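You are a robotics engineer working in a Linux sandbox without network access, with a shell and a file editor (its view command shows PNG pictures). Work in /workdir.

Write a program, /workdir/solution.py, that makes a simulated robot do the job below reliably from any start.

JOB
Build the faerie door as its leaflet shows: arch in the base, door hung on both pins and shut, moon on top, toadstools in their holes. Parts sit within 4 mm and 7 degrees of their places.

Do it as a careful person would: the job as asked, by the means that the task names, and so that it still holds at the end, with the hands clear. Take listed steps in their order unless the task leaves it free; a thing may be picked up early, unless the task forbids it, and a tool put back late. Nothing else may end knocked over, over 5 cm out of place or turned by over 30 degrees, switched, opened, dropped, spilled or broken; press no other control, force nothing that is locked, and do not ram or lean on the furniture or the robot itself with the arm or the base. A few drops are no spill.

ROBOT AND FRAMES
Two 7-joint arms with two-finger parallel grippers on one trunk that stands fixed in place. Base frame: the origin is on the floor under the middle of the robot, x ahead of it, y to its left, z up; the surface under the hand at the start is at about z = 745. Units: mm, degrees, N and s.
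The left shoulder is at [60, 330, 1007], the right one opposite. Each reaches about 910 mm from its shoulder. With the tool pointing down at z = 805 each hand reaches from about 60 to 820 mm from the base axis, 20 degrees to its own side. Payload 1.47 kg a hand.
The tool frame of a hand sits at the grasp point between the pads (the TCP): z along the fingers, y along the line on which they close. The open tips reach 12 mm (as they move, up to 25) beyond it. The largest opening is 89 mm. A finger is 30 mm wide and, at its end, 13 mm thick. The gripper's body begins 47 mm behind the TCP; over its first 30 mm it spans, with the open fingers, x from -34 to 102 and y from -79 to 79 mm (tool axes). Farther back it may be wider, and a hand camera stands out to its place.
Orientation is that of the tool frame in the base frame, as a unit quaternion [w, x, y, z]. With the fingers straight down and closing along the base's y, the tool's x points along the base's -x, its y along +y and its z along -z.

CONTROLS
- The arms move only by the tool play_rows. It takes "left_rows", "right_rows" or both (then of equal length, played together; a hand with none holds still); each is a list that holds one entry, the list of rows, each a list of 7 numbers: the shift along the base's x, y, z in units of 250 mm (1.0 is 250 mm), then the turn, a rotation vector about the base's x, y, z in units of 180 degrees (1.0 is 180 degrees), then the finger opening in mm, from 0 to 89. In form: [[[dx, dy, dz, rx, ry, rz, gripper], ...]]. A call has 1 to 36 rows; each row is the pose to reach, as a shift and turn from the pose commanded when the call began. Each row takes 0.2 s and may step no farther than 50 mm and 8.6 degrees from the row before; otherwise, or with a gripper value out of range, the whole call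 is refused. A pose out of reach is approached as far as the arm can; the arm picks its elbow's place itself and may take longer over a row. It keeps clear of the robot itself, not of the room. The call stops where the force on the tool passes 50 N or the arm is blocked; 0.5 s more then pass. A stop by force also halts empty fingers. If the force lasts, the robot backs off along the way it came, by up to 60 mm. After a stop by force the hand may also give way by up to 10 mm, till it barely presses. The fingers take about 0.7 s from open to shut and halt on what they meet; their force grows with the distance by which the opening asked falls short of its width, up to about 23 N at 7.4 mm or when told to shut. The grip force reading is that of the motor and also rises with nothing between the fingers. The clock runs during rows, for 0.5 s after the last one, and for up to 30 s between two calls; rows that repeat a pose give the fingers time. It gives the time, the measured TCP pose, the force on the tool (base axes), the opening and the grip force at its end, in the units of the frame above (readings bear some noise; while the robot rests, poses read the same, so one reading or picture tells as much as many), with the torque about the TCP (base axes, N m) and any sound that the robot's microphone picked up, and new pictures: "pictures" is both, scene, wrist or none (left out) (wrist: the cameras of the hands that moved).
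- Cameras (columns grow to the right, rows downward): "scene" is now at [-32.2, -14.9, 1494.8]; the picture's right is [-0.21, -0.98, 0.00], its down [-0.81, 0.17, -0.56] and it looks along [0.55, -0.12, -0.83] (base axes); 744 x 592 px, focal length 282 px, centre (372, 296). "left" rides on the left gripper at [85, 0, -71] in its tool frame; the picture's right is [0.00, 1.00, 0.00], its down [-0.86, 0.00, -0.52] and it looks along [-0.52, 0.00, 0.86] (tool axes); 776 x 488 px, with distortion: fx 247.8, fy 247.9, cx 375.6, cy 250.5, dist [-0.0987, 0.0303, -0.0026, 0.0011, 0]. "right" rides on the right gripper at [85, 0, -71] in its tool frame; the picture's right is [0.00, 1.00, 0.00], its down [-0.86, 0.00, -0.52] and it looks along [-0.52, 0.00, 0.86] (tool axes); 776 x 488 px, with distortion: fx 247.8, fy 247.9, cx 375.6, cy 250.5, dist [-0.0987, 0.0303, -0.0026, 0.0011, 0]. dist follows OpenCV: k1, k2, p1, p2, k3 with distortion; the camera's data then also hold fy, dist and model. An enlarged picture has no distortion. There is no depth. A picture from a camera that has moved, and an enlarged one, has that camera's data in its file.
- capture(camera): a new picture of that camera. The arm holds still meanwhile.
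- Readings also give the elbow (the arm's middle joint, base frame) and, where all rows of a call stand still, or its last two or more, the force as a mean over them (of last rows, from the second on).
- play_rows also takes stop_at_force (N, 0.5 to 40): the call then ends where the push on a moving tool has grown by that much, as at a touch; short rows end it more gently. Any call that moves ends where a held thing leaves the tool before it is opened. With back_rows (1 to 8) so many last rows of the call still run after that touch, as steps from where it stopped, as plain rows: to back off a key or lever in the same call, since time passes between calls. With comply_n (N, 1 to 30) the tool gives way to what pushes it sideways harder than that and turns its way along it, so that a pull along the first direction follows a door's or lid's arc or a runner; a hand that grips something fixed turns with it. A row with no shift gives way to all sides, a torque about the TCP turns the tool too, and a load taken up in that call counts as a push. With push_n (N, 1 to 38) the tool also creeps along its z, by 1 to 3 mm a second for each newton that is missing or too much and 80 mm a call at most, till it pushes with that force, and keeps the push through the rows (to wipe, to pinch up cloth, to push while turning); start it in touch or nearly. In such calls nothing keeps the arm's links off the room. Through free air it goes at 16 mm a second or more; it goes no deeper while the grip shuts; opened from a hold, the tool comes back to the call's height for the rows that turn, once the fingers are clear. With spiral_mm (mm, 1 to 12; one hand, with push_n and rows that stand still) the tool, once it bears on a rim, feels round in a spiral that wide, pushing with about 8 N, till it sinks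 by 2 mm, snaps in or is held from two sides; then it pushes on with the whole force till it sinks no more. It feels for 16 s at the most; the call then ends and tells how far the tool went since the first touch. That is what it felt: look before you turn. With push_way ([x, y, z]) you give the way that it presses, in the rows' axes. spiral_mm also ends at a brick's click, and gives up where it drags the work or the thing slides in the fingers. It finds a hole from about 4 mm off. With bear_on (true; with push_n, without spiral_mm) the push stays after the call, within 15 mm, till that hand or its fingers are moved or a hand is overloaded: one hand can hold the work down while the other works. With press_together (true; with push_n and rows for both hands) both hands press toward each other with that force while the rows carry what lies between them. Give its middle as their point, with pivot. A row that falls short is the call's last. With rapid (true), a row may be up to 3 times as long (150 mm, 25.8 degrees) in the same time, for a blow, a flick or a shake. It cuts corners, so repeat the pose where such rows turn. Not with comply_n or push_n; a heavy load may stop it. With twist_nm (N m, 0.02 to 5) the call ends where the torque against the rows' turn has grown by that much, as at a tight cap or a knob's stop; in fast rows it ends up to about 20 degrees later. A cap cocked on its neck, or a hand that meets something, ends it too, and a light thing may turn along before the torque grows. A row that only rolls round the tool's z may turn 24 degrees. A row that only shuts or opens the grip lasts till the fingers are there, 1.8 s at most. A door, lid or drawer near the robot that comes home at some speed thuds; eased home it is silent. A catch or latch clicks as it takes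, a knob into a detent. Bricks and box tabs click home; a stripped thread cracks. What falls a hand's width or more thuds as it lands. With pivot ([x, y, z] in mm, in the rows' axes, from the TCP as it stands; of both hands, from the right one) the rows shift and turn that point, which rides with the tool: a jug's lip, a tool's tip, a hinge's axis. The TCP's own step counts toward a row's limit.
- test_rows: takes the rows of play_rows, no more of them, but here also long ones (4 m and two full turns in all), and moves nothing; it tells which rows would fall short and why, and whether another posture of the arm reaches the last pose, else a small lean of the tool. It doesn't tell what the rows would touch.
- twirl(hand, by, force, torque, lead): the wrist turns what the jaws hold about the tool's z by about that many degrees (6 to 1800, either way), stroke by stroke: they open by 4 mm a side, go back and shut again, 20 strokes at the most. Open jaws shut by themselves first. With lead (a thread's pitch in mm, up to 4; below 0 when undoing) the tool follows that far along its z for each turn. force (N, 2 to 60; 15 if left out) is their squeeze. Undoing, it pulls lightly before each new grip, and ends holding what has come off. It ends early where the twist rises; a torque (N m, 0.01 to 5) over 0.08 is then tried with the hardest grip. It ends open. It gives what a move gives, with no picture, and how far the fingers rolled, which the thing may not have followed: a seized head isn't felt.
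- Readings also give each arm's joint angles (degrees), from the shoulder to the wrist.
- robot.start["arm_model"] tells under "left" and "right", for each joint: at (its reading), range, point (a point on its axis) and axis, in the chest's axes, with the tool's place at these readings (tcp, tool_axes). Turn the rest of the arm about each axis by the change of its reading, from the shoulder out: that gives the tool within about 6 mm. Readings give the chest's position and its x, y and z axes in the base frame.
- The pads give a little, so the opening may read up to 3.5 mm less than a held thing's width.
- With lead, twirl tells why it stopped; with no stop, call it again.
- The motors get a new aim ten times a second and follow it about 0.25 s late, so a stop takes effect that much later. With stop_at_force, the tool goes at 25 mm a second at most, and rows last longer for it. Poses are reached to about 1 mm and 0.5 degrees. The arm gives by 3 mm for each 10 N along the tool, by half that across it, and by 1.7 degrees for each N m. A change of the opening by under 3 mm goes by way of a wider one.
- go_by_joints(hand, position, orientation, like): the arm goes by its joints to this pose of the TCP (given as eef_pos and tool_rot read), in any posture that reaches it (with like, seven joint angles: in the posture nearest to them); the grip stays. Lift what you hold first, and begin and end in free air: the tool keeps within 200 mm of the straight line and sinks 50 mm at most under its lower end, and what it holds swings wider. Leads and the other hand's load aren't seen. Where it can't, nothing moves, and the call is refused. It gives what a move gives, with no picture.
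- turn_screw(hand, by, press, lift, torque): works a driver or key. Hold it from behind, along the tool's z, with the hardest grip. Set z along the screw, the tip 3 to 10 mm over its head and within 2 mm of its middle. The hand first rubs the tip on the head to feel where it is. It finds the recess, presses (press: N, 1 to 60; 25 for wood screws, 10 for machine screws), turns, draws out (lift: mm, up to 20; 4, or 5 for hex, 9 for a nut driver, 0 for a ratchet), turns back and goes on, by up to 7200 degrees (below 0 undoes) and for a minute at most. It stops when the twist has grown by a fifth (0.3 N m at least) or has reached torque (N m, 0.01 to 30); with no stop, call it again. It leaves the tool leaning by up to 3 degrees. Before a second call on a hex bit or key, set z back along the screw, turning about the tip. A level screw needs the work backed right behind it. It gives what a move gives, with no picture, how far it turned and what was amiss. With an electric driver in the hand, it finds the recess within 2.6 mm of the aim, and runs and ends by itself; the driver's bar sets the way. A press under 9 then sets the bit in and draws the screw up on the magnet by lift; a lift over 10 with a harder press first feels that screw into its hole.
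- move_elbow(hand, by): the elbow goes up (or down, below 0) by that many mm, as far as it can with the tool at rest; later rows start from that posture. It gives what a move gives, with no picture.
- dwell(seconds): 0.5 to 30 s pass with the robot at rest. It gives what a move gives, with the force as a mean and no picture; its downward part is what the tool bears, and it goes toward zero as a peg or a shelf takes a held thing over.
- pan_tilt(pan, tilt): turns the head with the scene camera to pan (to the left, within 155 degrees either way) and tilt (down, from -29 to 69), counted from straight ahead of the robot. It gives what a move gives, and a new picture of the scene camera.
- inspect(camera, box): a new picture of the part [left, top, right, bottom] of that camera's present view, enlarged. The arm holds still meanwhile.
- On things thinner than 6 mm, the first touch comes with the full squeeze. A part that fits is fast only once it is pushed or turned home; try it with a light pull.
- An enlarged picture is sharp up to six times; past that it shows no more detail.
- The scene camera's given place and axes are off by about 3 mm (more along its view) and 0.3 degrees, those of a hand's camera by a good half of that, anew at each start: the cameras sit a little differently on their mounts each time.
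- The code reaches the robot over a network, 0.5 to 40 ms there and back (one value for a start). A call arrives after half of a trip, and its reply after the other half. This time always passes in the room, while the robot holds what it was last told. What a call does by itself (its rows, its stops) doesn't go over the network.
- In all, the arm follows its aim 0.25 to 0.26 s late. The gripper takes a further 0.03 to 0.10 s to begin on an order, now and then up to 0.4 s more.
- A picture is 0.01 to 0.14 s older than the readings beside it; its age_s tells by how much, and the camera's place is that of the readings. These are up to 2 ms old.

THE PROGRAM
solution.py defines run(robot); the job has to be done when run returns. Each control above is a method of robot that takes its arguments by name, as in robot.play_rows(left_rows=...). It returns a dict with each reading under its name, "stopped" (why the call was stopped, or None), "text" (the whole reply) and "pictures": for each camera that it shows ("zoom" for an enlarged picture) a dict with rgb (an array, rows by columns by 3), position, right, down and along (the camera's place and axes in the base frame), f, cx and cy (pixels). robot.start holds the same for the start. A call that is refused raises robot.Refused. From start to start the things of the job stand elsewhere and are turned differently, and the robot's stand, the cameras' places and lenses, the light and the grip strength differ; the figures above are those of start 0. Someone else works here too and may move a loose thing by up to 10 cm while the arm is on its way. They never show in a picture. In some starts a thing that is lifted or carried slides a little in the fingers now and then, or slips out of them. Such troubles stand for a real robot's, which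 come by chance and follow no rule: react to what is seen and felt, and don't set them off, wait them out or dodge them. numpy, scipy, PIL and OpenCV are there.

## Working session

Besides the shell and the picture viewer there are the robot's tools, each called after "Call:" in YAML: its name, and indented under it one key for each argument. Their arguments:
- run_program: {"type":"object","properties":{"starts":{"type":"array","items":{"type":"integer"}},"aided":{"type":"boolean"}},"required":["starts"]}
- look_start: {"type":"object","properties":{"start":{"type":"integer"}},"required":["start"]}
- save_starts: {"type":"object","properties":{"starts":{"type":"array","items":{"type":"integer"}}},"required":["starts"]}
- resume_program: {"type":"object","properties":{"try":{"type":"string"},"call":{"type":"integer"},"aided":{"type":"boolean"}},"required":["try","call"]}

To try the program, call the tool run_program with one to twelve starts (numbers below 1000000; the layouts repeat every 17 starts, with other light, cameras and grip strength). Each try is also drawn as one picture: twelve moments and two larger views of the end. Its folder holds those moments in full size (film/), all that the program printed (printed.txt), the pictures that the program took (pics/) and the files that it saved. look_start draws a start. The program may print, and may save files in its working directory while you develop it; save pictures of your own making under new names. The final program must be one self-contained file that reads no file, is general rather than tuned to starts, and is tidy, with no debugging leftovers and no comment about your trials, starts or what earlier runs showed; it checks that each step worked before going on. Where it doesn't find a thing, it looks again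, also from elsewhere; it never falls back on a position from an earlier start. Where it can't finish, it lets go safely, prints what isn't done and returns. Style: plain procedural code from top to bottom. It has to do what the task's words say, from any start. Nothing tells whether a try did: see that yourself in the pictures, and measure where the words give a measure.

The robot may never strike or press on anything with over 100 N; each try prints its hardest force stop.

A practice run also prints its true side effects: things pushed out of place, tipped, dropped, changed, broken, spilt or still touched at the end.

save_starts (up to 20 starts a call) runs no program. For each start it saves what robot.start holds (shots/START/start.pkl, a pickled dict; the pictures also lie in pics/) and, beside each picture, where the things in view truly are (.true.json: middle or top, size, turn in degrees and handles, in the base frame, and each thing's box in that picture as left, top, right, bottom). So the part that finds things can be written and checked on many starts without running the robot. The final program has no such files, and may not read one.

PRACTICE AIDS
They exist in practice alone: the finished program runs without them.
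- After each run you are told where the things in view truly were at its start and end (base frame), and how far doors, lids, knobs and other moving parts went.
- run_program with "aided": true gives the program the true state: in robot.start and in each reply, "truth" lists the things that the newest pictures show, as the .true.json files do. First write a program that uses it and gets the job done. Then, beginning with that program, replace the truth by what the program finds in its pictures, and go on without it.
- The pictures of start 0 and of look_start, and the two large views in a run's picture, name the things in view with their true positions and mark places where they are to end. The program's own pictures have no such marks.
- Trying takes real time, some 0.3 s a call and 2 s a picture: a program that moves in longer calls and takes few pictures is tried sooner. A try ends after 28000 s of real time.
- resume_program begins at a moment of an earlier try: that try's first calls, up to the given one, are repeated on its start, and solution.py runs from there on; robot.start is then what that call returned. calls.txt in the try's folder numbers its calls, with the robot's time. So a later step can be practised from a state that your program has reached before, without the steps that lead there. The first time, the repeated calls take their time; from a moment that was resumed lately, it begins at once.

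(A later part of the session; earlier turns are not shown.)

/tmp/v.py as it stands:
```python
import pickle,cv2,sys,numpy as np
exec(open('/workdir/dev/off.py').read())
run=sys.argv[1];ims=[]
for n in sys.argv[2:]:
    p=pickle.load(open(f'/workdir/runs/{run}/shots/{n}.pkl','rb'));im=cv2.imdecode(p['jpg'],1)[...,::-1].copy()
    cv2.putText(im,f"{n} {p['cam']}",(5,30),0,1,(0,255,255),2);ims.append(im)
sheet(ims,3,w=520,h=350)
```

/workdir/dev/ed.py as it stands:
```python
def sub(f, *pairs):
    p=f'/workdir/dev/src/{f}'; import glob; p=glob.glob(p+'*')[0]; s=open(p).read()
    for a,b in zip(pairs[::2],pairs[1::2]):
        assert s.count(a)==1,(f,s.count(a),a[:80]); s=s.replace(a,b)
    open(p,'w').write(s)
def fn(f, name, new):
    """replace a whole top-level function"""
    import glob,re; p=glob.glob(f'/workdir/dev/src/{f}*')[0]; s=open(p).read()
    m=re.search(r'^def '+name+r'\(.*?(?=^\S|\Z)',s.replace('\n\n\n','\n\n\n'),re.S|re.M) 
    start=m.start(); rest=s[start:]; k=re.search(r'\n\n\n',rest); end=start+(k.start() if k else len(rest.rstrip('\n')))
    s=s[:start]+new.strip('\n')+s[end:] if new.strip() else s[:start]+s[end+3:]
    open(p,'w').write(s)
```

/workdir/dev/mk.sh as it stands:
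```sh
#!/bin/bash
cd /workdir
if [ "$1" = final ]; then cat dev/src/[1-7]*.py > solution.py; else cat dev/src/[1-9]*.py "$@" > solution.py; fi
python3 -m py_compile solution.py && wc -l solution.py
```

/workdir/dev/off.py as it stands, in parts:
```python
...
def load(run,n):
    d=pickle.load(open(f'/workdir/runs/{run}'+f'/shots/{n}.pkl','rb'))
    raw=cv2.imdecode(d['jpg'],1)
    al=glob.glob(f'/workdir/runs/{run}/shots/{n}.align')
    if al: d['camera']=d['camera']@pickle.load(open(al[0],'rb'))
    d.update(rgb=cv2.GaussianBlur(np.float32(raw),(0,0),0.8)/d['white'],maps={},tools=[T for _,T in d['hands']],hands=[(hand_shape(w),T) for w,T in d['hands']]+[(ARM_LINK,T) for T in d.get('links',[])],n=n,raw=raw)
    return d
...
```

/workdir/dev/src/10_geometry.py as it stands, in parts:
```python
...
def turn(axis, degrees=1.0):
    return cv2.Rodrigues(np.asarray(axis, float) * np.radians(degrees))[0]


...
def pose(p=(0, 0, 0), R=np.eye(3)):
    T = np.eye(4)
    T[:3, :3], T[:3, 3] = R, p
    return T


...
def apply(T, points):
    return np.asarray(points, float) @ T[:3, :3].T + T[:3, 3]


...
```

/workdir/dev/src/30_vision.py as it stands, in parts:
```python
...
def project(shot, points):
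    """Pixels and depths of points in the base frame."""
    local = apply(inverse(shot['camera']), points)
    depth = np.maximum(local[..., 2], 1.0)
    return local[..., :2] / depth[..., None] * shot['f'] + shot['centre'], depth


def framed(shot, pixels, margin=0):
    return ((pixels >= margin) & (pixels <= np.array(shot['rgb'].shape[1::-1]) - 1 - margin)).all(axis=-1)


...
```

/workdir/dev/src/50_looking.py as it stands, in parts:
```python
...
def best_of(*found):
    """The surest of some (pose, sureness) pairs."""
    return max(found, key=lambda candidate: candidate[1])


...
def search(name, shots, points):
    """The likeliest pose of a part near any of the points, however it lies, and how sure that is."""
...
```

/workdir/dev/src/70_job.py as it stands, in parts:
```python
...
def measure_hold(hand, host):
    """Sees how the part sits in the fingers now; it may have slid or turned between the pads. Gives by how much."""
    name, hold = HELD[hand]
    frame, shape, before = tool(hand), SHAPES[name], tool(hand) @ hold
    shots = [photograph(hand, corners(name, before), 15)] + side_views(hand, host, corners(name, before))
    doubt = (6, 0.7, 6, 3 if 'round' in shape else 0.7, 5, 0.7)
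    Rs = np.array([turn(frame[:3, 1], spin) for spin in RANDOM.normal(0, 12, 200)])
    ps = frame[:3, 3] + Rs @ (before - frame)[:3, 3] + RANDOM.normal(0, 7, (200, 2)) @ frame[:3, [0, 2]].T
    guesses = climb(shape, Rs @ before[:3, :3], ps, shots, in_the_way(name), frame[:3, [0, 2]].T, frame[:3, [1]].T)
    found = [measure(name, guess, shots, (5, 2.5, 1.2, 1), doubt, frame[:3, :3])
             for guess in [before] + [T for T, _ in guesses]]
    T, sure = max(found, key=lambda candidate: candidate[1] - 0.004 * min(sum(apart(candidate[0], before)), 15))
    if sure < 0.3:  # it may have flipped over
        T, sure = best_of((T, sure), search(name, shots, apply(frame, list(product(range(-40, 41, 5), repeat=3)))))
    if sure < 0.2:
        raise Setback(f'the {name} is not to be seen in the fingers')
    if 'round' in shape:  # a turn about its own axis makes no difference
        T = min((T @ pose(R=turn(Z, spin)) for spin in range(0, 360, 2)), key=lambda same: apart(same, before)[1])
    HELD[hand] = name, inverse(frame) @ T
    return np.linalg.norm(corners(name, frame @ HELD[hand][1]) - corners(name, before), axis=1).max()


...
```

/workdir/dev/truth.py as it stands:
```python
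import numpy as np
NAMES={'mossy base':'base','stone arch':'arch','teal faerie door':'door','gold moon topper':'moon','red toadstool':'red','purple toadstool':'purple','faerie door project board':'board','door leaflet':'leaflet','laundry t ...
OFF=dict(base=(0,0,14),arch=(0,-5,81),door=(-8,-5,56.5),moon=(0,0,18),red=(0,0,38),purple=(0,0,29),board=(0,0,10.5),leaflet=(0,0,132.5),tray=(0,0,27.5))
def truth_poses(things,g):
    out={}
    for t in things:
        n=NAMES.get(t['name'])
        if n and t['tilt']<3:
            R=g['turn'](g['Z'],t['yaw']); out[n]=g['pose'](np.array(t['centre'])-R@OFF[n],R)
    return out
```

```bash
cd /workdir && cat > /tmp/e8.py <<'E'
exec(open('/workdir/dev/ed.py').read())
sub('70','''    if sure < 0.3:  # it may have flipped over
        T, sure = best_of((T, sure), search(name, shots, apply(frame, list(product(range(-40, 41, 5), repeat=3)))))
''','''    if sure < 0.3:  # it may have flipped over, if that suits the pictures clearly better
        flipped = search(name, shots, apply(frame, list(product(range(-40, 41, 5), repeat=3))))
        T, sure = flipped if flipped[1] > sure + 0.12 else (T, sure)
''')
E
python3 /tmp/e8.py && dev/mk.sh
```

```text
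2107 solution.py
```

Call:
run_program:
  starts: [155,156,157,158,159,160,161,162,163,164,165,166]

```text
start 155: the program ran to its end; ended at 592 s after 273 calls; force stops 0; side effects: none; picture: runs/044_start155/film.png
truly, at the start (base frame, mm): mossy base middle [494.0, -282.0, 768.0], turned -96.0 degrees; stone arch middle [539.0, -56.0, 835.0], turned -96.0 degrees; teal faerie door middle [432.0, -36.0, 810.0], turned -96.0 degrees; gold moon topper middle [594.0, -32.0, 772.0], turned 75.0 degrees; red toadstool middle [315.0, -289.0, 792.0], turned 171.0 degrees; purple toadstool middle [614.0, -152.0, 774.0], turned -153.0 degrees; faerie door project board middle [461.0, -178.0, 755.0], turned -96.0 degrees; purple t-shirt middle [481.0, -638.0, 783.0]; laundry tray middle [477.0, -630.0, 772.0], turned -90.0 degrees; door leaflet middle [786.0, 27.0, 878.0], turned -93.0 degrees; folded green t-shirt middle [457.0, 305.0, 776.0], turned -89.0 degrees; folded green t-shirt middle [467.0, 309.0, 755.0], turned -91.0 degrees
truly, at the end (base frame, mm): mossy base middle [494.0, -282.0, 768.0], turned -96.0 degrees; stone arch middle [518.0, -285.0, 848.0], turned -96.0 degrees; teal faerie door middle [509.0, -276.0, 842.0], turned -96.0 degrees; gold moon topper middle [525.0, -286.0, 938.0], turned 84.0 degrees; red toadstool middle [460.0, -347.0, 805.0], turned 177.0 degrees; purple toadstool middle [473.0, -205.0, 796.0], turned 40.0 degrees; folded green t-shirt middle [457.0, 305.0, 776.0], turned -89.0 degrees; folded green t-shirt middle [467.0, 309.0, 755.0], turned -91.0 degrees; half moon middle [422.0, 503.0, 751.0], turned -65.0 degrees; sign letter a middle [337.0, 497.0, 751.0], turned -70.0 degrees
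purple: the purple is not where it was
The faerie door is built.
calls 273 pics 119 clock 592.2 real 612

start 156: the program ran to its end; ended at 1247 s after 518 calls; force stops 0; side effects: none; picture: runs/044_start156/film.png
truly, at the start (base frame, mm): mossy base middle [504.0, -144.0, 768.0], turned 127.0 degrees; stone arch middle [486.0, 98.0, 835.0], turned -90.0 degrees; teal faerie door middle [378.0, 105.0, 810.0], turned -90.0 degrees; gold moon topper middle [235.0, -71.0, 763.0], turned 49.0 degrees; red toadstool middle [326.0, -48.0, 792.0], turned 18.0 degrees; purple toadstool middle [311.0, 36.0, 783.0], turned 171.0 degrees; door leaflet middle [737.0, 160.0, 878.0], turned -90.0 degrees; faerie door project board middle [424.0, -32.0, 755.0], turned -90.0 degrees; purple t-shirt middle [431.0, -538.0, 783.0]; laundry tray middle [427.0, -530.0, 772.0], turned -90.0 degrees; folded green t-shirt middle [407.0, 405.0, 776.0], turned -89.0 degrees; folded green t-shirt middle [417.0, 410.0, 755.0], turned -91.0 degrees
truly, at the end (base frame, mm): mossy base middle [504.0, -144.0, 768.0], turned 127.0 degrees; stone arch middle [484.0, -159.0, 848.0], turned 127.0 degrees; teal faerie door middle [497.0, -159.0, 842.0], turned 128.0 degrees; gold moon topper middle [479.0, -163.0, 938.0], turned 125.0 degrees; red toadstool middle [484.0, -73.0, 805.0], turned -18.0 degrees; purple toadstool middle [571.0, -187.0, 796.0], turned 81.0 degrees; folded green t-shirt middle [407.0, 405.0, 776.0], turned -89.0 degrees; folded green t-shirt middle [417.0, 410.0, 755.0], turned -91.0 degrees; purple t-shirt middle [431.0, -538.0, 783.0]
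moon: the moon left the fingers
moon: the fingers did not close on the moon
moon: the moon left the fingers
purple: the purple is not where it was
purple: the purple left the fingers
purple: the fingers did not close on the purple
The faerie door is built.
calls 518 pics 183 clock 1246.8 real 1150

start 157: the program ran to its end; ended at 512 s after 241 calls; force stops 0; side effects: none; picture: runs/044_start157/film.png
truly, at the start (base frame, mm): mossy base middle [560.0, -49.0, 768.0], turned -9.0 degrees; stone arch middle [531.0, 184.0, 835.0], turned -90.0 degrees; teal faerie door middle [423.0, 192.0, 810.0], turned -90.0 degrees; gold moon topper middle [463.0, 115.0, 772.0], turned -39.0 degrees; red toadstool middle [462.0, -211.0, 783.0], turned -55.0 degrees; purple toadstool middle [292.0, -29.0, 774.0], turned -140.0 degrees; faerie door project board middle [468.0, 54.0, 755.0], turned -90.0 degrees; door leaflet middle [762.0, 295.0, 878.0], turned -92.0 degrees; purple t-shirt middle [481.0, -438.0, 783.0]; laundry tray middle [477.0, -430.0, 772.0], turned -90.0 degrees; folded green t-shirt middle [457.0, 505.0, 776.0], turned -89.0 degrees; folded green t-shirt middle [467.0, 510.0, 755.0], turned -91.0 degrees
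truly, at the end (base frame, mm): mossy base middle [560.0, -49.0, 768.0], turned -9.0 degrees; stone arch middle [564.0, -25.0, 848.0], turned -9.0 degrees; teal faerie door middle [554.0, -34.0, 842.0], turned -8.0 degrees; gold moon topper middle [565.0, -19.0, 938.0], turned -9.0 degrees; red toadstool middle [624.0, -86.0, 805.0], turned -50.0 degrees; purple toadstool middle [484.0, -67.0, 796.0], turned -145.0 degrees; folded green t-shirt middle [457.0, 505.0, 776.0], turned -89.0 degrees; purple t-shirt middle [481.0, -438.0, 783.0]; folded green t-shirt middle [467.0, 510.0, 755.0], turned -91.0 degrees; laundry tray middle [477.0, -430.0, 772.0], turned -90.0 degrees
The faerie door is built.
calls 241 pics 100 clock 511.8 real 527

start 158: the program ran to its end; ended at 524 s after 237 calls; force stops 0; side effects: none; picture: runs/044_start158/film.png
truly, at the start (base frame, mm): mossy base middle [509.0, -199.0, 768.0], turned -44.0 degrees; stone arch middle [489.0, 83.0, 835.0], turned -90.0 degrees; teal faerie door middle [380.0, 91.0, 810.0], turned -90.0 degrees; gold moon topper middle [338.0, -303.0, 752.0], turned -138.0 degrees; red toadstool middle [261.0, 58.0, 783.0], turned -77.0 degrees; purple toadstool middle [442.0, -33.0, 783.0], turned -170.0 degrees; door leaflet middle [693.0, 227.0, 878.0], turned -88.0 degrees; faerie door project board middle [424.0, -47.0, 755.0], turned -90.0 degrees; folded green t-shirt middle [407.0, 405.0, 776.0], turned -89.0 degrees; folded green t-shirt middle [417.0, 410.0, 755.0], turned -91.0 degrees; purple t-shirt middle [431.0, -538.0, 783.0]; laundry tray middle [427.0, -530.0, 772.0], turned -90.0 degrees
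truly, at the end (base frame, mm): mossy base middle [509.0, -199.0, 768.0], turned -44.0 degrees; stone arch middle [527.0, -181.0, 848.0], turned -45.0 degrees; teal faerie door middle [514.0, -183.0, 842.0], turned -44.0 degrees; gold moon topper middle [531.0, -177.0, 938.0], turned -44.0 degrees; red toadstool middle [540.0, -266.0, 805.0], turned -89.0 degrees; purple toadstool middle [436.0, -168.0, 796.0], turned -173.0 degrees; folded green t-shirt middle [407.0, 405.0, 776.0], turned -89.0 degrees; folded green t-shirt middle [417.0, 410.0, 755.0], turned -91.0 degrees; purple t-shirt middle [431.0, -538.0, 783.0]
The faerie door is built.
calls 237 pics 106 clock 523.8 real 551

start 159: the program ran to its end; ended at 704 s after 328 calls; force stops 0; side effects: none; picture: runs/044_start159/film.png
truly, at the start (base frame, mm): mossy base middle [626.0, -206.0, 768.0], turned -68.0 degrees; stone arch middle [581.0, 40.0, 835.0], turned -90.0 degrees; teal faerie door middle [472.0, 48.0, 810.0], turned -90.0 degrees; gold moon topper middle [341.0, -273.0, 760.0], turned -156.0 degrees; red toadstool middle [379.0, -313.0, 766.0], turned -175.0 degrees; purple toadstool middle [338.0, -204.0, 774.0], turned 13.0 degrees; faerie door project board middle [517.0, -90.0, 755.0], turned -90.0 degrees; purple t-shirt middle [531.0, -588.0, 783.0]; laundry tray middle [527.0, -580.0, 772.0], turned -90.0 degrees; folded green t-shirt middle [507.0, 355.0, 776.0], turned -89.0 degrees; door leaflet middle [823.0, 140.0, 878.0], turned -90.0 degrees; folded green t-shirt middle [517.0, 359.0, 755.0], turned -91.0 degrees
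truly, at the end (base frame, mm): mossy base middle [626.0, -206.0, 768.0], turned -68.0 degrees; stone arch middle [648.0, -196.0, 848.0], turned -68.0 degrees; teal faerie door middle [636.0, -193.0, 842.0], turned -67.0 degrees; gold moon topper middle [654.0, -194.0, 938.0], turned -67.0 degrees; red toadstool middle [627.0, -280.0, 805.0], turned 167.0 degrees; purple toadstool middle [571.0, -148.0, 796.0], turned 13.0 degrees; folded green t-shirt middle [507.0, 355.0, 776.0], turned -89.0 degrees; folded green t-shirt middle [517.0, 359.0, 755.0], turned -91.0 degrees; sign letter a middle [387.0, 547.0, 751.0], turned -70.0 degrees
The faerie door is built.
calls 328 pics 130 clock 703.5 real 711

start 160: the program ran to its end; ended at 689 s after 317 calls; force stops 0; side effects: none; picture: runs/044_start160/film.png
truly, at the start (base frame, mm): mossy base middle [614.0, -78.0, 768.0], turned 91.0 degrees; stone arch middle [580.0, 140.0, 835.0], turned -90.0 degrees; teal faerie door middle [472.0, 148.0, 810.0], turned -90.0 degrees; gold moon topper middle [346.0, 112.0, 763.0], turned -75.0 degrees; red toadstool middle [479.0, 57.0, 792.0], turned 71.0 degrees; purple toadstool middle [378.0, -123.0, 783.0], turned -103.0 degrees; faerie door project board middle [517.0, 10.0, 755.0], turned -90.0 degrees; folded green t-shirt middle [507.0, 456.0, 776.0], turned -89.0 degrees; folded green t-shirt middle [517.0, 460.0, 755.0], turned -91.0 degrees; purple t-shirt middle [531.0, -488.0, 783.0]; laundry tray middle [527.0, -480.0, 772.0], turned -90.0 degrees
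truly, at the end (base frame, mm): mossy base middle [614.0, -78.0, 768.0], turned 91.0 degrees; stone arch middle [590.0, -78.0, 848.0], turned 91.0 degrees; teal faerie door middle [600.0, -85.0, 842.0], turned 92.0 degrees; gold moon topper middle [583.0, -77.0, 938.0], turned 92.0 degrees; red toadstool middle [640.0, -9.0, 805.0], turned 73.0 degrees; purple toadstool middle [645.0, -150.0, 796.0], turned -108.0 degrees; folded green t-shirt middle [507.0, 456.0, 776.0], turned -89.0 degrees; folded green t-shirt middle [517.0, 460.0, 755.0], turned -91.0 degrees; purple t-shirt middle [531.0, -488.0, 783.0]
moon: the moon left the fingers
moon: the moon left the fingers
The faerie door is built.
calls 317 pics 124 clock 689.0 real 655

start 161: the program ran to its end; ended at 825 s after 392 calls; force stops 0; side effects: none; picture: runs/044_start161/film.png
truly, at the start (base frame, mm): mossy base middle [490.0, -262.0, 768.0], turned -97.0 degrees; stone arch middle [521.0, 8.0, 835.0], turned -90.0 degrees; teal faerie door middle [413.0, 15.0, 810.0], turned -90.0 degrees; gold moon topper middle [633.0, -165.0, 763.0], turned 58.0 degrees; red toadstool middle [638.0, -81.0, 783.0], turned 9.0 degrees; purple toadstool middle [373.0, -399.0, 774.0], turned -138.0 degrees; faerie door project board middle [459.0, -123.0, 755.0], turned -90.0 degrees; folded green t-shirt middle [457.0, 305.0, 776.0], turned -89.0 degrees; folded green t-shirt middle [467.0, 310.0, 755.0], turned -91.0 degrees; door leaflet middle [786.0, 111.0, 878.0], turned -91.0 degrees
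truly, at the end (base frame, mm): mossy base middle [490.0, -262.0, 768.0], turned -97.0 degrees; stone arch middle [515.0, -266.0, 848.0], turned -97.0 degrees; teal faerie door middle [505.0, -256.0, 842.0], turned -97.0 degrees; gold moon topper middle [521.0, -267.0, 938.0], turned -97.0 degrees; red toadstool middle [455.0, -327.0, 805.0], turned 14.0 degrees; purple toadstool middle [471.0, -185.0, 796.0], turned -134.0 degrees; folded green t-shirt middle [457.0, 305.0, 776.0], turned -89.0 degrees; folded green t-shirt middle [467.0, 310.0, 755.0], turned -91.0 degrees; half moon middle [422.0, 503.0, 751.0], turned -65.0 degrees; sign letter a middle [337.0, 497.0, 751.0], turned -70.0 degrees
The faerie door is built.
calls 392 pics 167 clock 825.1 real 781

start 162: the program ran to its end; ended at 526 s after 238 calls; force stops 0; side effects: none; picture: runs/044_start162/film.png
truly, at the start (base frame, mm): mossy base middle [633.0, -77.0, 768.0], turned -22.0 degrees; stone arch middle [582.0, 199.0, 835.0], turned -90.0 degrees; teal faerie door middle [473.0, 207.0, 810.0], turned -90.0 degrees; gold moon topper middle [343.0, 49.0, 763.0], turned 48.0 degrees; red toadstool middle [444.0, 106.0, 792.0], turned 72.0 degrees; purple toadstool middle [353.0, -148.0, 774.0], turned -32.0 degrees; faerie door project board middle [519.0, 69.0, 755.0], turned -90.0 degrees; purple t-shirt middle [531.0, -438.0, 783.0]; laundry tray middle [527.0, -430.0, 772.0], turned -90.0 degrees; folded green t-shirt middle [507.0, 505.0, 776.0], turned -89.0 degrees; folded green t-shirt middle [517.0, 509.0, 755.0], turned -91.0 degrees
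truly, at the end (base frame, mm): mossy base middle [633.0, -77.0, 768.0], turned -22.0 degrees; stone arch middle [643.0, -54.0, 848.0], turned -22.0 degrees; teal faerie door middle [632.0, -61.0, 842.0], turned -21.0 degrees; gold moon topper middle [645.0, -49.0, 938.0], turned -22.0 degrees; red toadstool middle [686.0, -126.0, 805.0], turned 77.0 degrees; purple toadstool middle [554.0, -77.0, 796.0], turned -38.0 degrees; folded green t-shirt middle [507.0, 505.0, 776.0], turned -89.0 degrees; purple t-shirt middle [531.0, -438.0, 783.0]; folded green t-shirt middle [517.0, 509.0, 755.0], turned -91.0 degrees
The faerie door is built.
calls 238 pics 99 clock 525.6 real 522

start 163: the program ran to its end; ended at 516 s after 234 calls; force stops 0; side effects: none; picture: runs/044_start163/film.png
truly, at the start (base frame, mm): mossy base middle [571.0, -259.0, 768.0], turned -26.0 degrees; stone arch middle [531.0, 40.0, 835.0], turned -90.0 degrees; teal faerie door middle [422.0, 48.0, 810.0], turned -90.0 degrees; gold moon topper middle [442.0, -49.0, 772.0], turned 76.0 degrees; red toadstool middle [307.0, -134.0, 783.0], turned -164.0 degrees; purple toadstool middle [391.0, -312.0, 783.0], turned -21.0 degrees; faerie door project board middle [467.0, -90.0, 755.0], turned -90.0 degrees; door leaflet middle [779.0, 113.0, 878.0], turned -95.0 degrees; folded green t-shirt middle [457.0, 355.0, 776.0], turned -89.0 degrees; purple t-shirt middle [481.0, -588.0, 783.0]; folded green t-shirt middle [467.0, 359.0, 755.0], turned -91.0 degrees; laundry tray middle [477.0, -580.0, 772.0], turned -90.0 degrees
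truly, at the end (base frame, mm): mossy base middle [571.0, -259.0, 768.0], turned -26.0 degrees; stone arch middle [583.0, -237.0, 848.0], turned -25.0 degrees; teal faerie door middle [571.0, -243.0, 842.0], turned -25.0 degrees; gold moon topper middle [586.0, -231.0, 938.0], turned 155.0 degrees; red toadstool middle [622.0, -313.0, 805.0], turned -163.0 degrees; purple toadstool middle [492.0, -253.0, 796.0], turned -20.0 degrees; folded green t-shirt middle [457.0, 355.0, 776.0], turned -89.0 degrees; folded green t-shirt middle [467.0, 359.0, 755.0], turned -91.0 degrees; half moon middle [422.0, 553.0, 751.0], turned -65.0 degrees; sign letter a middle [337.0, 547.0, 751.0], turned -70.0 degrees
The faerie door is built.
calls 234 pics 99 clock 515.7 real 535

start 164: the program ran to its end; ended at 20 s after 12 calls; force stops 0; side effects: none; picture: runs/044_start164/film.png
truly, at the start (base frame, mm): mossy base middle [480.0, -65.0, 768.0], turned -134.0 degrees; stone arch middle [484.0, 213.0, 835.0], turned -92.0 degrees; teal faerie door middle [376.0, 225.0, 810.0], turned -92.0 degrees; gold moon topper middle [307.0, 163.0, 772.0], turned -128.0 degrees; red toadstool middle [322.0, -233.0, 783.0], turned 139.0 degrees; purple toadstool middle [408.0, 138.0, 783.0], turned 166.0 degrees; faerie door project board middle [416.0, 85.0, 755.0], turned -92.0 degrees; purple t-shirt middle [431.0, -438.0, 783.0]; laundry tray middle [427.0, -430.0, 772.0], turned -90.0 degrees; door leaflet middle [731.0, 200.0, 878.0], turned -89.0 degrees
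truly, at the end (base frame, mm): mossy base middle [480.0, -65.0, 768.0], turned -134.0 degrees; stone arch middle [484.0, 213.0, 835.0], turned -92.0 degrees; teal faerie door middle [376.0, 225.0, 810.0], turned -92.0 degrees; gold moon topper middle [307.0, 163.0, 772.0], turned -128.0 degrees; red toadstool middle [322.0, -233.0, 783.0], turned 139.0 degrees; purple toadstool middle [408.0, 138.0, 783.0], turned 166.0 degrees; purple t-shirt middle [431.0, -438.0, 783.0]; folded green t-shirt middle [407.0, 505.0, 776.0], turned -89.0 degrees; laundry tray middle [427.0, -430.0, 772.0], turned -90.0 degrees; folded green t-shirt middle [417.0, 510.0, 755.0], turned -91.0 degrees
the board or the base is not to be seen
Not done: arch, door, moon, red, purple
calls 12 pics 3 clock 20.3 real 20

start 165: the program ran to its end; ended at 514 s after 251 calls; force stops 0; side effects: none; picture: runs/044_start165/film.png
truly, at the start (base frame, mm): mossy base middle [506.0, -314.0, 768.0], turned -147.0 degrees; stone arch middle [594.0, 11.0, 835.0], turned -97.0 degrees; teal faerie door middle [487.0, 33.0, 810.0], turned -97.0 degrees; gold moon topper middle [496.0, -68.0, 772.0], turned -113.0 degrees; red toadstool middle [346.0, -216.0, 783.0], turned 123.0 degrees; purple toadstool middle [377.0, -92.0, 783.0], turned 131.0 degrees; purple t-shirt middle [531.0, -588.0, 783.0]; laundry tray middle [527.0, -580.0, 772.0], turned -90.0 degrees; faerie door project board middle [514.0, -110.0, 755.0], turned -97.0 degrees
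truly, at the end (base frame, mm): mossy base middle [506.0, -314.0, 768.0], turned -147.0 degrees; stone arch middle [520.0, -335.0, 848.0], turned -147.0 degrees; teal faerie door middle [521.0, -322.0, 842.0], turned -146.0 degrees; gold moon topper middle [524.0, -340.0, 938.0], turned -146.0 degrees; red toadstool middle [434.0, -329.0, 805.0], turned 121.0 degrees; purple toadstool middle [552.0, -249.0, 796.0], turned 129.0 degrees; folded green t-shirt middle [507.0, 355.0, 776.0], turned -89.0 degrees; folded green t-shirt middle [517.0, 359.0, 755.0], turned -91.0 degrees; sign letter a middle [387.0, 547.0, 751.0], turned -70.0 degrees
The faerie door is built.
calls 251 pics 106 clock 514.3 real 531

start 166: the program ran to its end; ended at 548 s after 247 calls; force stops 0; side effects: none; picture: runs/044_start166/film.png
truly, at the start (base frame, mm): mossy base middle [481.0, -158.0, 768.0], turned 161.0 degrees; stone arch middle [513.0, 103.0, 835.0], turned -94.0 degrees; teal faerie door middle [405.0, 119.0, 810.0], turned -94.0 degrees; gold moon topper middle [620.0, 96.0, 763.0], turned -90.0 degrees; red toadstool middle [305.0, -9.0, 792.0], turned -121.0 degrees; purple toadstool middle [365.0, -344.0, 774.0], turned -115.0 degrees; faerie door project board middle [440.0, -22.0, 755.0], turned -94.0 degrees; purple t-shirt middle [481.0, -538.0, 783.0]; laundry tray middle [477.0, -530.0, 772.0], turned -90.0 degrees; folded green t-shirt middle [457.0, 405.0, 776.0], turned -89.0 degrees
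truly, at the end (base frame, mm): mossy base middle [481.0, -158.0, 768.0], turned 161.0 degrees; stone arch middle [473.0, -182.0, 848.0], turned 161.0 degrees; teal faerie door middle [484.0, -174.0, 842.0], turned 161.0 degrees; gold moon topper middle [471.0, -188.0, 938.0], turned -19.0 degrees; red toadstool middle [425.0, -111.0, 805.0], turned -120.0 degrees; purple toadstool middle [560.0, -154.0, 796.0], turned -70.0 degrees; folded green t-shirt middle [457.0, 405.0, 776.0], turned -89.0 degrees; folded green t-shirt middle [467.0, 410.0, 755.0], turned -91.0 degrees
The faerie door is built.
calls 247 pics 98 clock 548.3 real 539
```

```bash
cd /workdir && cat runs/044_start164/log.txt | cut -c1-200; python3 /tmp/v.py 044_start164 1 2 3; python3 -c "
import pickle
for n in (1,2,3): print(pickle.load(open(f'runs/044_start164/shots/{n}.pkl','rb'))['white'])"; cat dev/off.py; cat dev/boardtest.py
```

```text
  1    1s  play r 4 <443.6,-222.1,1098.8 yaw180.0 z(0.000,0.000,-1.00)> e [-0.5 -0.4  0.7] 0.0 F [-0.4  0.2 -1.1] w 88.5 q [  98  -40  -56  109  -32   95 -134]   
  3    3s  play l 4 <379.0,98.1,1093.1 yaw180.0 z(0.000,0.000,-1.00)> e [ 0.2 -0.5  0.3] 0.0 F [-0.5  0.4 -0.3] w 89.0 q [  51  -16  -12  113   -4   83 -141]   
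  7   11s  search_flat board -> [<414.7,85.1,745.0 yaw-91.6 z(0.000,0.000,1.00)>,0.09] (0.1s)
  7   11s  search_flat base -> [<480.9,-64.9,754.0 yaw-133.4 z(-0.000,0.000,1.00)>,0.68] (0.1s)
  7   11s  search_flat leaflet -> [<727.3,202.8,745.0 yaw-87.8 z(-0.000,0.000,1.00)>,0.37] (0.1s)
 10   17s  search_flat board -> [<412.8,85.0,745.0 yaw-91.6 z(0.000,0.000,1.00)>,0.11] (0.1s)
 10   17s  search_flat base -> [<478.5,-65.0,754.0 yaw-133.4 z(-0.000,0.000,1.00)>,0.72] (0.1s)
 10   17s  search_flat leaflet -> [<724.5,202.3,745.0 yaw-87.8 z(-0.000,0.000,1.00)>,0.40] (0.1s)
 12   19s  search_flat board -> [<416.2,85.4,745.0 yaw-91.6 z(-0.000,0.000,1.00)>,0.12] (0.1s)
 12   19s  search_flat base -> [<482.8,-64.4,754.0 yaw-133.5 z(-0.000,0.000,1.00)>,0.65] (0.1s)
 12   20s  search_flat leaflet -> [<729.6,203.3,745.0 yaw-87.8 z(-0.000,0.000,1.00)>,0.38] (0.1s)
 12   20s  recover 
[238.90509 224.7212  211.35834]
[238.90509 224.7212  211.35834]
[238.90509 224.7212  211.35834]
"""offline helpers"""
import sys,pickle,glob,time
sys.path.insert(0,'/workdir/dev')
exec(''.join(open(f).read() for f in sorted(glob.glob('/workdir/dev/src/[123]*.py'))))
from truth import *
np.set_printoptions(suppress=True,precision=2,linewidth=170)
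def qT(pr): return pose(pr[0],pr[1])
def white_of(p):
    s=mk(p,np.ones(3))
    g=np.array([(x,y,745) for x in range(250,650,10) for y in range(-400,400,10)],float)
    px=project(s,g)[0];px=px[framed(s,px)].round().astype(int);v=s['rgb'][px[:,1],px[:,0]]
    v=v[v.min(1)>.75*v.max(1)];return np.median(v[v.sum(1)>np.percentile(v.sum(1),40)],0)
def mk(p,white,cal=np.eye(4)):
    C=np.array([p['right'],p['down'],p['along']]).T;u,_,vt=np.linalg.svd(C)
    hands=[]
    if 'L' in p: hands=[(hand_shape(round(p['wl'])),qT(p['L'])),(hand_shape(round(p['wr'])),qT(p['R']))]
    return dict(rgb=cv2.GaussianBlur(p['rgb'].astype('f4'),(0,0),0.8)/np.float32(white),camera=pose(p['position'],u@vt)@cal,f=p['f'],centre=np.array([p['cx'],p['cy']])-.5,maps={},hands=hands)
def show(shot,items,scale=1,others=(),crop=False):
    im=(np.clip(shot['rgb']*.7,0,1)**.75*255).astype('u1')[...,::-1].copy()
    im=cv2.resize(im,None,fx=scale,fy=scale,interpolation=cv2.INTER_CUBIC);allp=[]
    for shape,T in items:
        m=match_edges(shape,T,shot,1.5,others)
        if not m: continue
        miss,w,pts,_=misfits(m,T,.6)
        px=(project(shot,pts)[0]+.5)*scale-.5;allp.append(px)
        for (u,v),ww,b in zip(px,w,m['border']):
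            cv2.circle(im,(int(u*8),int(v*8)),8,((0,255,0) if ww>.25 else (0,0,255)) if b else (255,160,0),-1,cv2.LINE_AA,3)
    if crop and allp:
        p=np.vstack(allp);a=np.maximum(p.min(0)-15,0).astype(int);b=(p.max(0)+15).astype(int);im=im[a[1]:b[1],a[0]:b[0]]
    return im
def sheet(ims,cols,out='/tmp/a.png',w=600,h=450):
    M=np.zeros((h*((len(ims)+cols-1)//cols),w*cols,3),'u1')
    for k,i in enumerate(ims):
        s=min(w/i.shape[1],h/i.shape[0]);i=cv2.resize(i,(int(i.shape[1]*s),int(i.shape[0]*s)),interpolation=cv2.INTER_AREA if s<1 else cv2.INTER_CUBIC)
        M[h*(k//cols):h*(k//cols)+i.shape[0],w*(k%cols):w*(k%cols)+i.shape[1]]=i
    cv2.imwrite(out,M)
def desc(T): return f"{T[:3,3].round(1)} rv{turn_vector(T[:3,:3]).round(1)}"
def load7(s):
    import json
    d=pickle.load(open(f'/workdir/runs/007_start{s}/out.pkl','rb'))
    W={'scene':white_of(d['scenez']),'left':white_of(d['L10']),'right':white_of(d['R-10'])}
    th=sum([json.load(open(f'/workdir/shots/{s}/pics/000_{c}.true.json'))['things'] for c in ('scene','left','right')],[])
    return d,W,truth_poses(th,globals())
def find_flat(name,shots,z,yaws,others=()):
    shape=SHAPES[name];n=1500
    Rs=Rotation.from_euler('z',RANDOM.uniform(*yaws,(n,1)),degrees=True).as_matrix()
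    ps=np.c_[RANDOM.uniform(300,900 if name=='leaflet' else 700,n),RANDOM.uniform(-400,400,n),np.full(n,z)]
    out=[]
    for T,sc in climb(shape,Rs,ps,shots,others,np.array([X,Y]),np.array([Z])):
        for Tw in (T,T@pose(R=turn(Z,180)))[:1+(name=='base')]:
            F,q,_=fit(shape,Tw,shots,(16,8,4,2),(20,20,.3,.03,.03,10),others=others);out.append((q*sc,sc,q,F))
    return sorted(out,key=lambda o:-o[0])
def load(run,n):
    d=pickle.load(open(f'/workdir/runs/{run}'+f'/shots/{n}.pkl','rb'))
    raw=cv2.imdecode(d['jpg'],1)
    al=glob.glob(f'/workdir/runs/{run}/shots/{n}.align')
    if al: d['camera']=d['camera']@pickle.load(open(al[0],'rb'))
    d.update(rgb=cv2.GaussianBlur(np.float32(raw),(0,0),0.8)/d['white'],maps={},tools=[T for _,T in d['hands']],hands=[(hand_shape(w),T) for w,T in d['hands']]+[(ARM_LINK,T) for T in d.get('links',[])],n=n,raw=raw)
    return d
def fits(run):
    f=open(f'/workdir/runs/{run}'+'/fits.pkl','rb');out=[]
    while 1:
        try: out.append(pickle.load(f))
        except EOFError: return out
import sys,glob,os;A=sys.argv[1:];sys.argv=['x']
exec(open('/workdir/dev/off.py').read());__name__='x'
exec(''.join(open(f).read() for f in sorted(glob.glob('/workdir/dev/src/[4-7]*.py'))))
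import json
def TR(s):
    th=sum([json.load(open(f'/workdir/shots/{s}/pics/000_{c}.true.json'))['things'] for c in ('scene','left','right')],[])
    return truth_poses(th,globals())
bad=0
for run in sorted(os.listdir('runs')):
    if run<'012' or not os.path.exists(f'runs/{run}/shots/1.pkl'): continue
    s=load(run,1)
    if s['cam']!='scene': continue
    t=TR(int(run.split('start')[1])%17);out=[]
    for k in range(int(A[0])):
        WORLD.clear();WORLD.update(table=pose((480,-40,745)))
        r={}
        r['base']=search_flat('base',[s],754);WORLD['base']=r['base'][0]
        r['board']=search_flat('board',[s],745);set_board(r['board'][0])
        r['leaflet']=search_leaflet([s])
        out.append({n:(*apart(T,t[n]),q) for n,(T,q) in r.items() if n in t and T is not None})
    print(run,*[f"{n} {max(o[n][0] for o in out):.0f}mm {max(o[n][1] for o in out):.1f}d q{min(o[n][2] for o in out):.2f} |" for n in out[0]])
    if 'leaflet' not in t: print('    leaflet',r['leaflet'][0][:3,3].round(),round(r['leaflet'][1],2))
```

View /tmp/a.png

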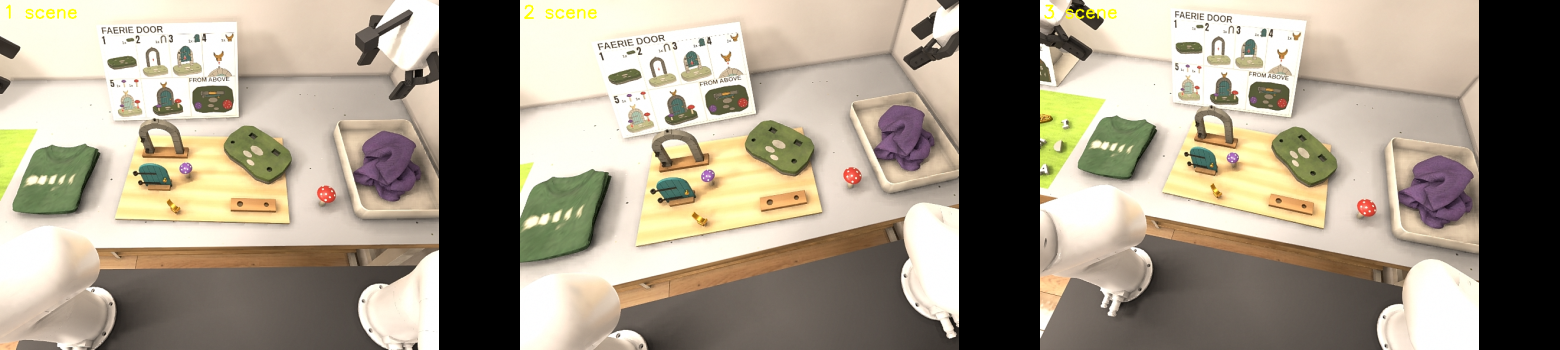

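```bash
cd /workdir && cat > /tmp/c1.py <<'E'
import sys,glob,os;A=sys.argv[1:];sys.argv=['x']
exec(open('/workdir/dev/off.py').read())
import re
rows=[]
for run in sorted(os.listdir('runs')):
    if not os.path.exists(f'runs/{run}/shots/1.pkl') or not os.path.exists(f'runs/{run}/log.txt'): continue
    s=load(run,1)
    if s['cam']!='scene': continue
    m=re.search(r'search_flat board -> \[<([-\d.]+),([-\d.]+),([-\d.]+) yaw([-\d.]+).*>,([\d.]+)\]',open(f'runs/{run}/log.txt').read())
    if not m: continue
    T=pose([float(m[i]) for i in (1,2,3)],turn(Z,float(m[4])))
    P=apply(T,list(product(range(-220,221,10),range(-130,131,10),(9,))));px=project(s,P)[0];px=px[framed(s,px)].round().astype(int)
    raw=s['raw'][px[:,1],px[:,0]];hsv=cv2.cvtColor(s['rgb'][px[:,1],px[:,0]][None],cv2.COLOR_RGB2HSV)[0]
    rows.append((float(m[5]),run,s['white'].round(),np.median(raw,0),(raw[:,0]>250).mean().round(2),np.median(hsv,0)))
rows.sort(key=lambda r:r[0])
for r in rows[:14]+rows[-3:]: print(*r)
W=np.array([r[2] for r in rows]);print(len(rows),np.percentile(W.max(1),[0,5,25,50,75,95,100]))
E
python3 /tmp/c1.py; du -sh runs/* | sort -h | tail -3; ls shots | wc -l; du -sh shots
```

```text
0.09 044_start164 [239. 225. 211.] [254. 222. 153.] 0.59 [62.26  0.31  1.06]
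0.22 024_start29 [149. 152. 150.] [159. 140.  99.] 0.0 [38.48  0.38  1.07]
0.22 040_start6 [138. 143. 148.] [169. 150. 113.] 0.0 [37.38  0.38  1.22]
0.23 030_start78 [141. 142. 139.] [164. 141. 100.] 0.0 [37.46  0.38  1.16]
0.25 027_start73 [110. 109. 103.] [135. 112.  76.] 0.0 [37.11  0.4   1.22]
0.27 026_start62 [141. 142. 141.] [165. 144. 103.] 0.0 [38.06  0.38  1.16]
0.28 043_start146 [121. 122. 123.] [145. 125.  89.] 0.0 [38.04  0.39  1.2 ]
0.29 027_start70 [128. 124. 115.] [108.  87.  59.] 0.0 [37.44  0.41  0.83]
0.29 027_start71 [193. 191. 197.] [228. 195. 149.] 0.29 [38.23  0.36  1.16]
0.29 032_start98 [98. 99. 99.] [120. 103.  73.] 0.0 [37.48  0.4   1.22]
0.3 025_start52 [152. 153. 149.] [159. 136.  96.] 0.0 [38.21  0.39  1.04]
0.3 041_start134 [156. 161. 166.] [180. 161. 120.] 0.0 [37.68  0.37  1.15]
0.3 041_start139 [136. 135. 134.] [159. 136.  98.] 0.0 [37.81  0.38  1.17]
0.3 041_start141 [157. 149. 138.] [188. 152. 103.] 0.0 [38.34  0.38  1.2 ]
0.6 021_start26 [141. 141. 138.] [172. 147. 102.] 0.0 [37.82  0.38  1.22]
0.62 031_start90 [130. 127. 126.] [160. 134.  96.] 0.0 [37.92  0.38  1.23]
0.63 028_start24 [136. 133. 131.] [159. 135.  96.] 0.0 [37.58  0.38  1.17]
150 [ 81.  103.9 120.  134.5 150.  175.  239. ]
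206M	runs/024_start24
209M	runs/038_start11
228M	runs/024_start29
24
117M	shots
```

Call:
save_starts:
  starts: [1000,1001,1002,1003,1004,1005,1006,1007,1008,1009,1010,1011,1012,1013,1014,1015,1016,1017,1018,1019]

```text
shots/1000: start.pkl, pics/000_scene.true.json, pics/000_right.true.json, pics/000_left.true.json
shots/1001: start.pkl, pics/000_scene.true.json, pics/000_right.true.json, pics/000_left.true.json
shots/1002: start.pkl, pics/000_scene.true.json, pics/000_right.true.json, pics/000_left.true.json
shots/1003: start.pkl, pics/000_scene.true.json, pics/000_right.true.json, pics/000_left.true.json
shots/1004: start.pkl, pics/000_scene.true.json, pics/000_right.true.json, pics/000_left.true.json
shots/1005: start.pkl, pics/000_scene.true.json, pics/000_right.true.json, pics/000_left.true.json
shots/1006: start.pkl, pics/000_scene.true.json, pics/000_right.true.json, pics/000_left.true.json
shots/1007: start.pkl, pics/000_scene.true.json, pics/000_right.true.json, pics/000_left.true.json
shots/1008: start.pkl, pics/000_scene.true.json, pics/000_right.true.json, pics/000_left.true.json
shots/1009: start.pkl, pics/000_scene.true.json, pics/000_right.true.json, pics/000_left.true.json
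shots/1010: start.pkl, pics/000_scene.true.json, pics/000_right.true.json, pics/000_left.true.json
shots/1011: start.pkl, pics/000_scene.true.json, pics/000_right.true.json, pics/000_left.true.json
shots/1012: start.pkl, pics/000_scene.true.json, pics/000_right.true.json, pics/000_left.true.json
shots/1013: start.pkl, pics/000_scene.true.json, pics/000_right.true.json, pics/000_left.true.json
shots/1014: start.pkl, pics/000_scene.true.json, pics/000_right.true.json, pics/000_left.true.json
shots/1015: start.pkl, pics/000_scene.true.json, pics/000_right.true.json, pics/000_left.true.json
shots/1016: start.pkl, pics/000_scene.true.json, pics/000_right.true.json, pics/000_left.true.json
shots/1017: start.pkl, pics/000_scene.true.json, pics/000_right.true.json, pics/000_left.true.json
shots/1018: start.pkl, pics/000_scene.true.json, pics/000_right.true.json, pics/000_left.true.json
shots/1019: start.pkl, pics/000_scene.true.json, pics/000_right.true.json, pics/000_left.true.json
```

Call:
save_starts:
  starts: [1020,1021,1022,1023,1024,1025,1026,1027,1028,1029,1030,1031,1032,1033,1034,1035,1036,1037,1038,1039]

```text
shots/1020: start.pkl, pics/000_scene.true.json, pics/000_right.true.json, pics/000_left.true.json
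shots/1021: start.pkl, pics/000_scene.true.json, pics/000_right.true.json, pics/000_left.true.json
shots/1022: start.pkl, pics/000_scene.true.json, pics/000_right.true.json, pics/000_left.true.json
shots/1023: start.pkl, pics/000_scene.true.json, pics/000_right.true.json, pics/000_left.true.json
shots/1024: start.pkl, pics/000_scene.true.json, pics/000_right.true.json, pics/000_left.true.json
shots/1025: start.pkl, pics/000_scene.true.json, pics/000_right.true.json, pics/000_left.true.json
shots/1026: start.pkl, pics/000_scene.true.json, pics/000_right.true.json, pics/000_left.true.json
shots/1027: start.pkl, pics/000_scene.true.json, pics/000_right.true.json, pics/000_left.true.json
shots/1028: start.pkl, pics/000_scene.true.json, pics/000_right.true.json, pics/000_left.true.json
shots/1029: start.pkl, pics/000_scene.true.json, pics/000_right.true.json, pics/000_left.true.json
shots/1030: start.pkl, pics/000_scene.true.json, pics/000_right.true.json, pics/000_left.true.json
shots/1031: start.pkl, pics/000_scene.true.json, pics/000_right.true.json, pics/000_left.true.json
shots/1032: start.pkl, pics/000_scene.true.json, pics/000_right.true.json, pics/000_left.true.json
shots/1033: start.pkl, pics/000_scene.true.json, pics/000_right.true.json, pics/000_left.true.json
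shots/1034: start.pkl, pics/000_scene.true.json, pics/000_right.true.json, pics/000_left.true.json
shots/1035: start.pkl, pics/000_scene.true.json, pics/000_right.true.json, pics/000_left.true.json
shots/1036: start.pkl, pics/000_scene.true.json, pics/000_right.true.json, pics/000_left.true.json
shots/1037: start.pkl, pics/000_scene.true.json, pics/000_right.true.json, pics/000_left.true.json
shots/1038: start.pkl, pics/000_scene.true.json, pics/000_right.true.json, pics/000_left.true.json
shots/1039: start.pkl, pics/000_scene.true.json, pics/000_right.true.json, pics/000_left.true.json
```

Call:
save_starts:
  starts: [1040,1041,1042,1043,1044,1045,1046,1047,1048,1049,1050,1051,1052,1053,1054,1055,1056,1057,1058,1059]

```text
shots/1040: start.pkl, pics/000_scene.true.json, pics/000_right.true.json, pics/000_left.true.json
shots/1041: start.pkl, pics/000_scene.true.json, pics/000_right.true.json, pics/000_left.true.json
shots/1042: start.pkl, pics/000_scene.true.json, pics/000_right.true.json, pics/000_left.true.json
shots/1043: start.pkl, pics/000_scene.true.json, pics/000_right.true.json, pics/000_left.true.json
shots/1044: start.pkl, pics/000_scene.true.json, pics/000_right.true.json, pics/000_left.true.json
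shots/1045: start.pkl, pics/000_scene.true.json, pics/000_right.true.json, pics/000_left.true.json
shots/1046: start.pkl, pics/000_scene.true.json, pics/000_right.true.json, pics/000_left.true.json
shots/1047: start.pkl, pics/000_scene.true.json, pics/000_right.true.json, pics/000_left.true.json
shots/1048: start.pkl, pics/000_scene.true.json, pics/000_right.true.json, pics/000_left.true.json
shots/1049: start.pkl, pics/000_scene.true.json, pics/000_right.true.json, pics/000_left.true.json
shots/1050: start.pkl, pics/000_scene.true.json, pics/000_right.true.json, pics/000_left.true.json
shots/1051: start.pkl, pics/000_scene.true.json, pics/000_right.true.json, pics/000_left.true.json
shots/1052: start.pkl, pics/000_scene.true.json, pics/000_right.true.json, pics/000_left.true.json
shots/1053: start.pkl, pics/000_scene.true.json, pics/000_right.true.json, pics/000_left.true.json
shots/1054: start.pkl, pics/000_scene.true.json, pics/000_right.true.json, pics/000_left.true.json
shots/1055: start.pkl, pics/000_scene.true.json, pics/000_right.true.json, pics/000_left.true.json
shots/1056: start.pkl, pics/000_scene.true.json, pics/000_right.true.json, pics/000_left.true.json
shots/1057: start.pkl, pics/000_scene.true.json, pics/000_right.true.json, pics/000_left.true.json
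shots/1058: start.pkl, pics/000_scene.true.json, pics/000_right.true.json, pics/000_left.true.json
shots/1059: start.pkl, pics/000_scene.true.json, pics/000_right.true.json, pics/000_left.true.json
```

Call:
save_starts:
  starts: [1060,1061,1062,1063,1064,1065,1066,1067,1068,1069,1070,1071,1072,1073,1074,1075,1076,1077,1078,1079]

```text
shots/1060: start.pkl, pics/000_scene.true.json, pics/000_right.true.json, pics/000_left.true.json
shots/1061: start.pkl, pics/000_scene.true.json, pics/000_right.true.json, pics/000_left.true.json
shots/1062: start.pkl, pics/000_scene.true.json, pics/000_right.true.json, pics/000_left.true.json
shots/1063: start.pkl, pics/000_scene.true.json, pics/000_right.true.json, pics/000_left.true.json
shots/1064: start.pkl, pics/000_scene.true.json, pics/000_right.true.json, pics/000_left.true.json
shots/1065: start.pkl, pics/000_scene.true.json, pics/000_right.true.json, pics/000_left.true.json
shots/1066: start.pkl, pics/000_scene.true.json, pics/000_right.true.json, pics/000_left.true.json
shots/1067: start.pkl, pics/000_scene.true.json, pics/000_right.true.json, pics/000_left.true.json
shots/1068: start.pkl, pics/000_scene.true.json, pics/000_right.true.json, pics/000_left.true.json
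shots/1069: start.pkl, pics/000_scene.true.json, pics/000_right.true.json, pics/000_left.true.json
shots/1070: start.pkl, pics/000_scene.true.json, pics/000_right.true.json, pics/000_left.true.json
shots/1071: start.pkl, pics/000_scene.true.json, pics/000_right.true.json, pics/000_left.true.json
shots/1072: start.pkl, pics/000_scene.true.json, pics/000_right.true.json, pics/000_left.true.json
shots/1073: start.pkl, pics/000_scene.true.json, pics/000_right.true.json, pics/000_left.true.json
shots/1074: start.pkl, pics/000_scene.true.json, pics/000_right.true.json, pics/000_left.true.json
shots/1075: start.pkl, pics/000_scene.true.json, pics/000_right.true.json, pics/000_left.true.json
shots/1076: start.pkl, pics/000_scene.true.json, pics/000_right.true.json, pics/000_left.true.json
shots/1077: start.pkl, pics/000_scene.true.json, pics/000_right.true.json, pics/000_left.true.json
shots/1078: start.pkl, pics/000_scene.true.json, pics/000_right.true.json, pics/000_left.true.json
shots/1079: start.pkl, pics/000_scene.true.json, pics/000_right.true.json, pics/000_left.true.json
```

Call:
save_starts:
  starts: [1080,1081,1082,1083,1084,1085,1086,1087,1088,1089,1090,1091,1092,1093,1094,1095,1096,1097,1098,1099]

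```text
shots/1080: start.pkl, pics/000_scene.true.json, pics/000_right.true.json, pics/000_left.true.json
shots/1081: start.pkl, pics/000_scene.true.json, pics/000_right.true.json, pics/000_left.true.json
shots/1082: start.pkl, pics/000_scene.true.json, pics/000_right.true.json, pics/000_left.true.json
shots/1083: start.pkl, pics/000_scene.true.json, pics/000_right.true.json, pics/000_left.true.json
shots/1084: start.pkl, pics/000_scene.true.json, pics/000_right.true.json, pics/000_left.true.json
shots/1085: start.pkl, pics/000_scene.true.json, pics/000_right.true.json, pics/000_left.true.json
shots/1086: start.pkl, pics/000_scene.true.json, pics/000_right.true.json, pics/000_left.true.json
shots/1087: start.pkl, pics/000_scene.true.json, pics/000_right.true.json, pics/000_left.true.json
shots/1088: start.pkl, pics/000_scene.true.json, pics/000_right.true.json, pics/000_left.true.json
shots/1089: start.pkl, pics/000_scene.true.json, pics/000_right.true.json, pics/000_left.true.json
shots/1090: start.pkl, pics/000_scene.true.json, pics/000_right.true.json, pics/000_left.true.json
shots/1091: start.pkl, pics/000_scene.true.json, pics/000_right.true.json, pics/000_left.true.json
shots/1092: start.pkl, pics/000_scene.true.json, pics/000_right.true.json, pics/000_left.true.json
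shots/1093: start.pkl, pics/000_scene.true.json, pics/000_right.true.json, pics/000_left.true.json
shots/1094: start.pkl, pics/000_scene.true.json, pics/000_right.true.json, pics/000_left.true.json
shots/1095: start.pkl, pics/000_scene.true.json, pics/000_right.true.json, pics/000_left.true.json
shots/1096: start.pkl, pics/000_scene.true.json, pics/000_right.true.json, pics/000_left.true.json
shots/1097: start.pkl, pics/000_scene.true.json, pics/000_right.true.json, pics/000_left.true.json
shots/1098: start.pkl, pics/000_scene.true.json, pics/000_right.true.json, pics/000_left.true.json
shots/1099: start.pkl, pics/000_scene.true.json, pics/000_right.true.json, pics/000_left.true.json
```

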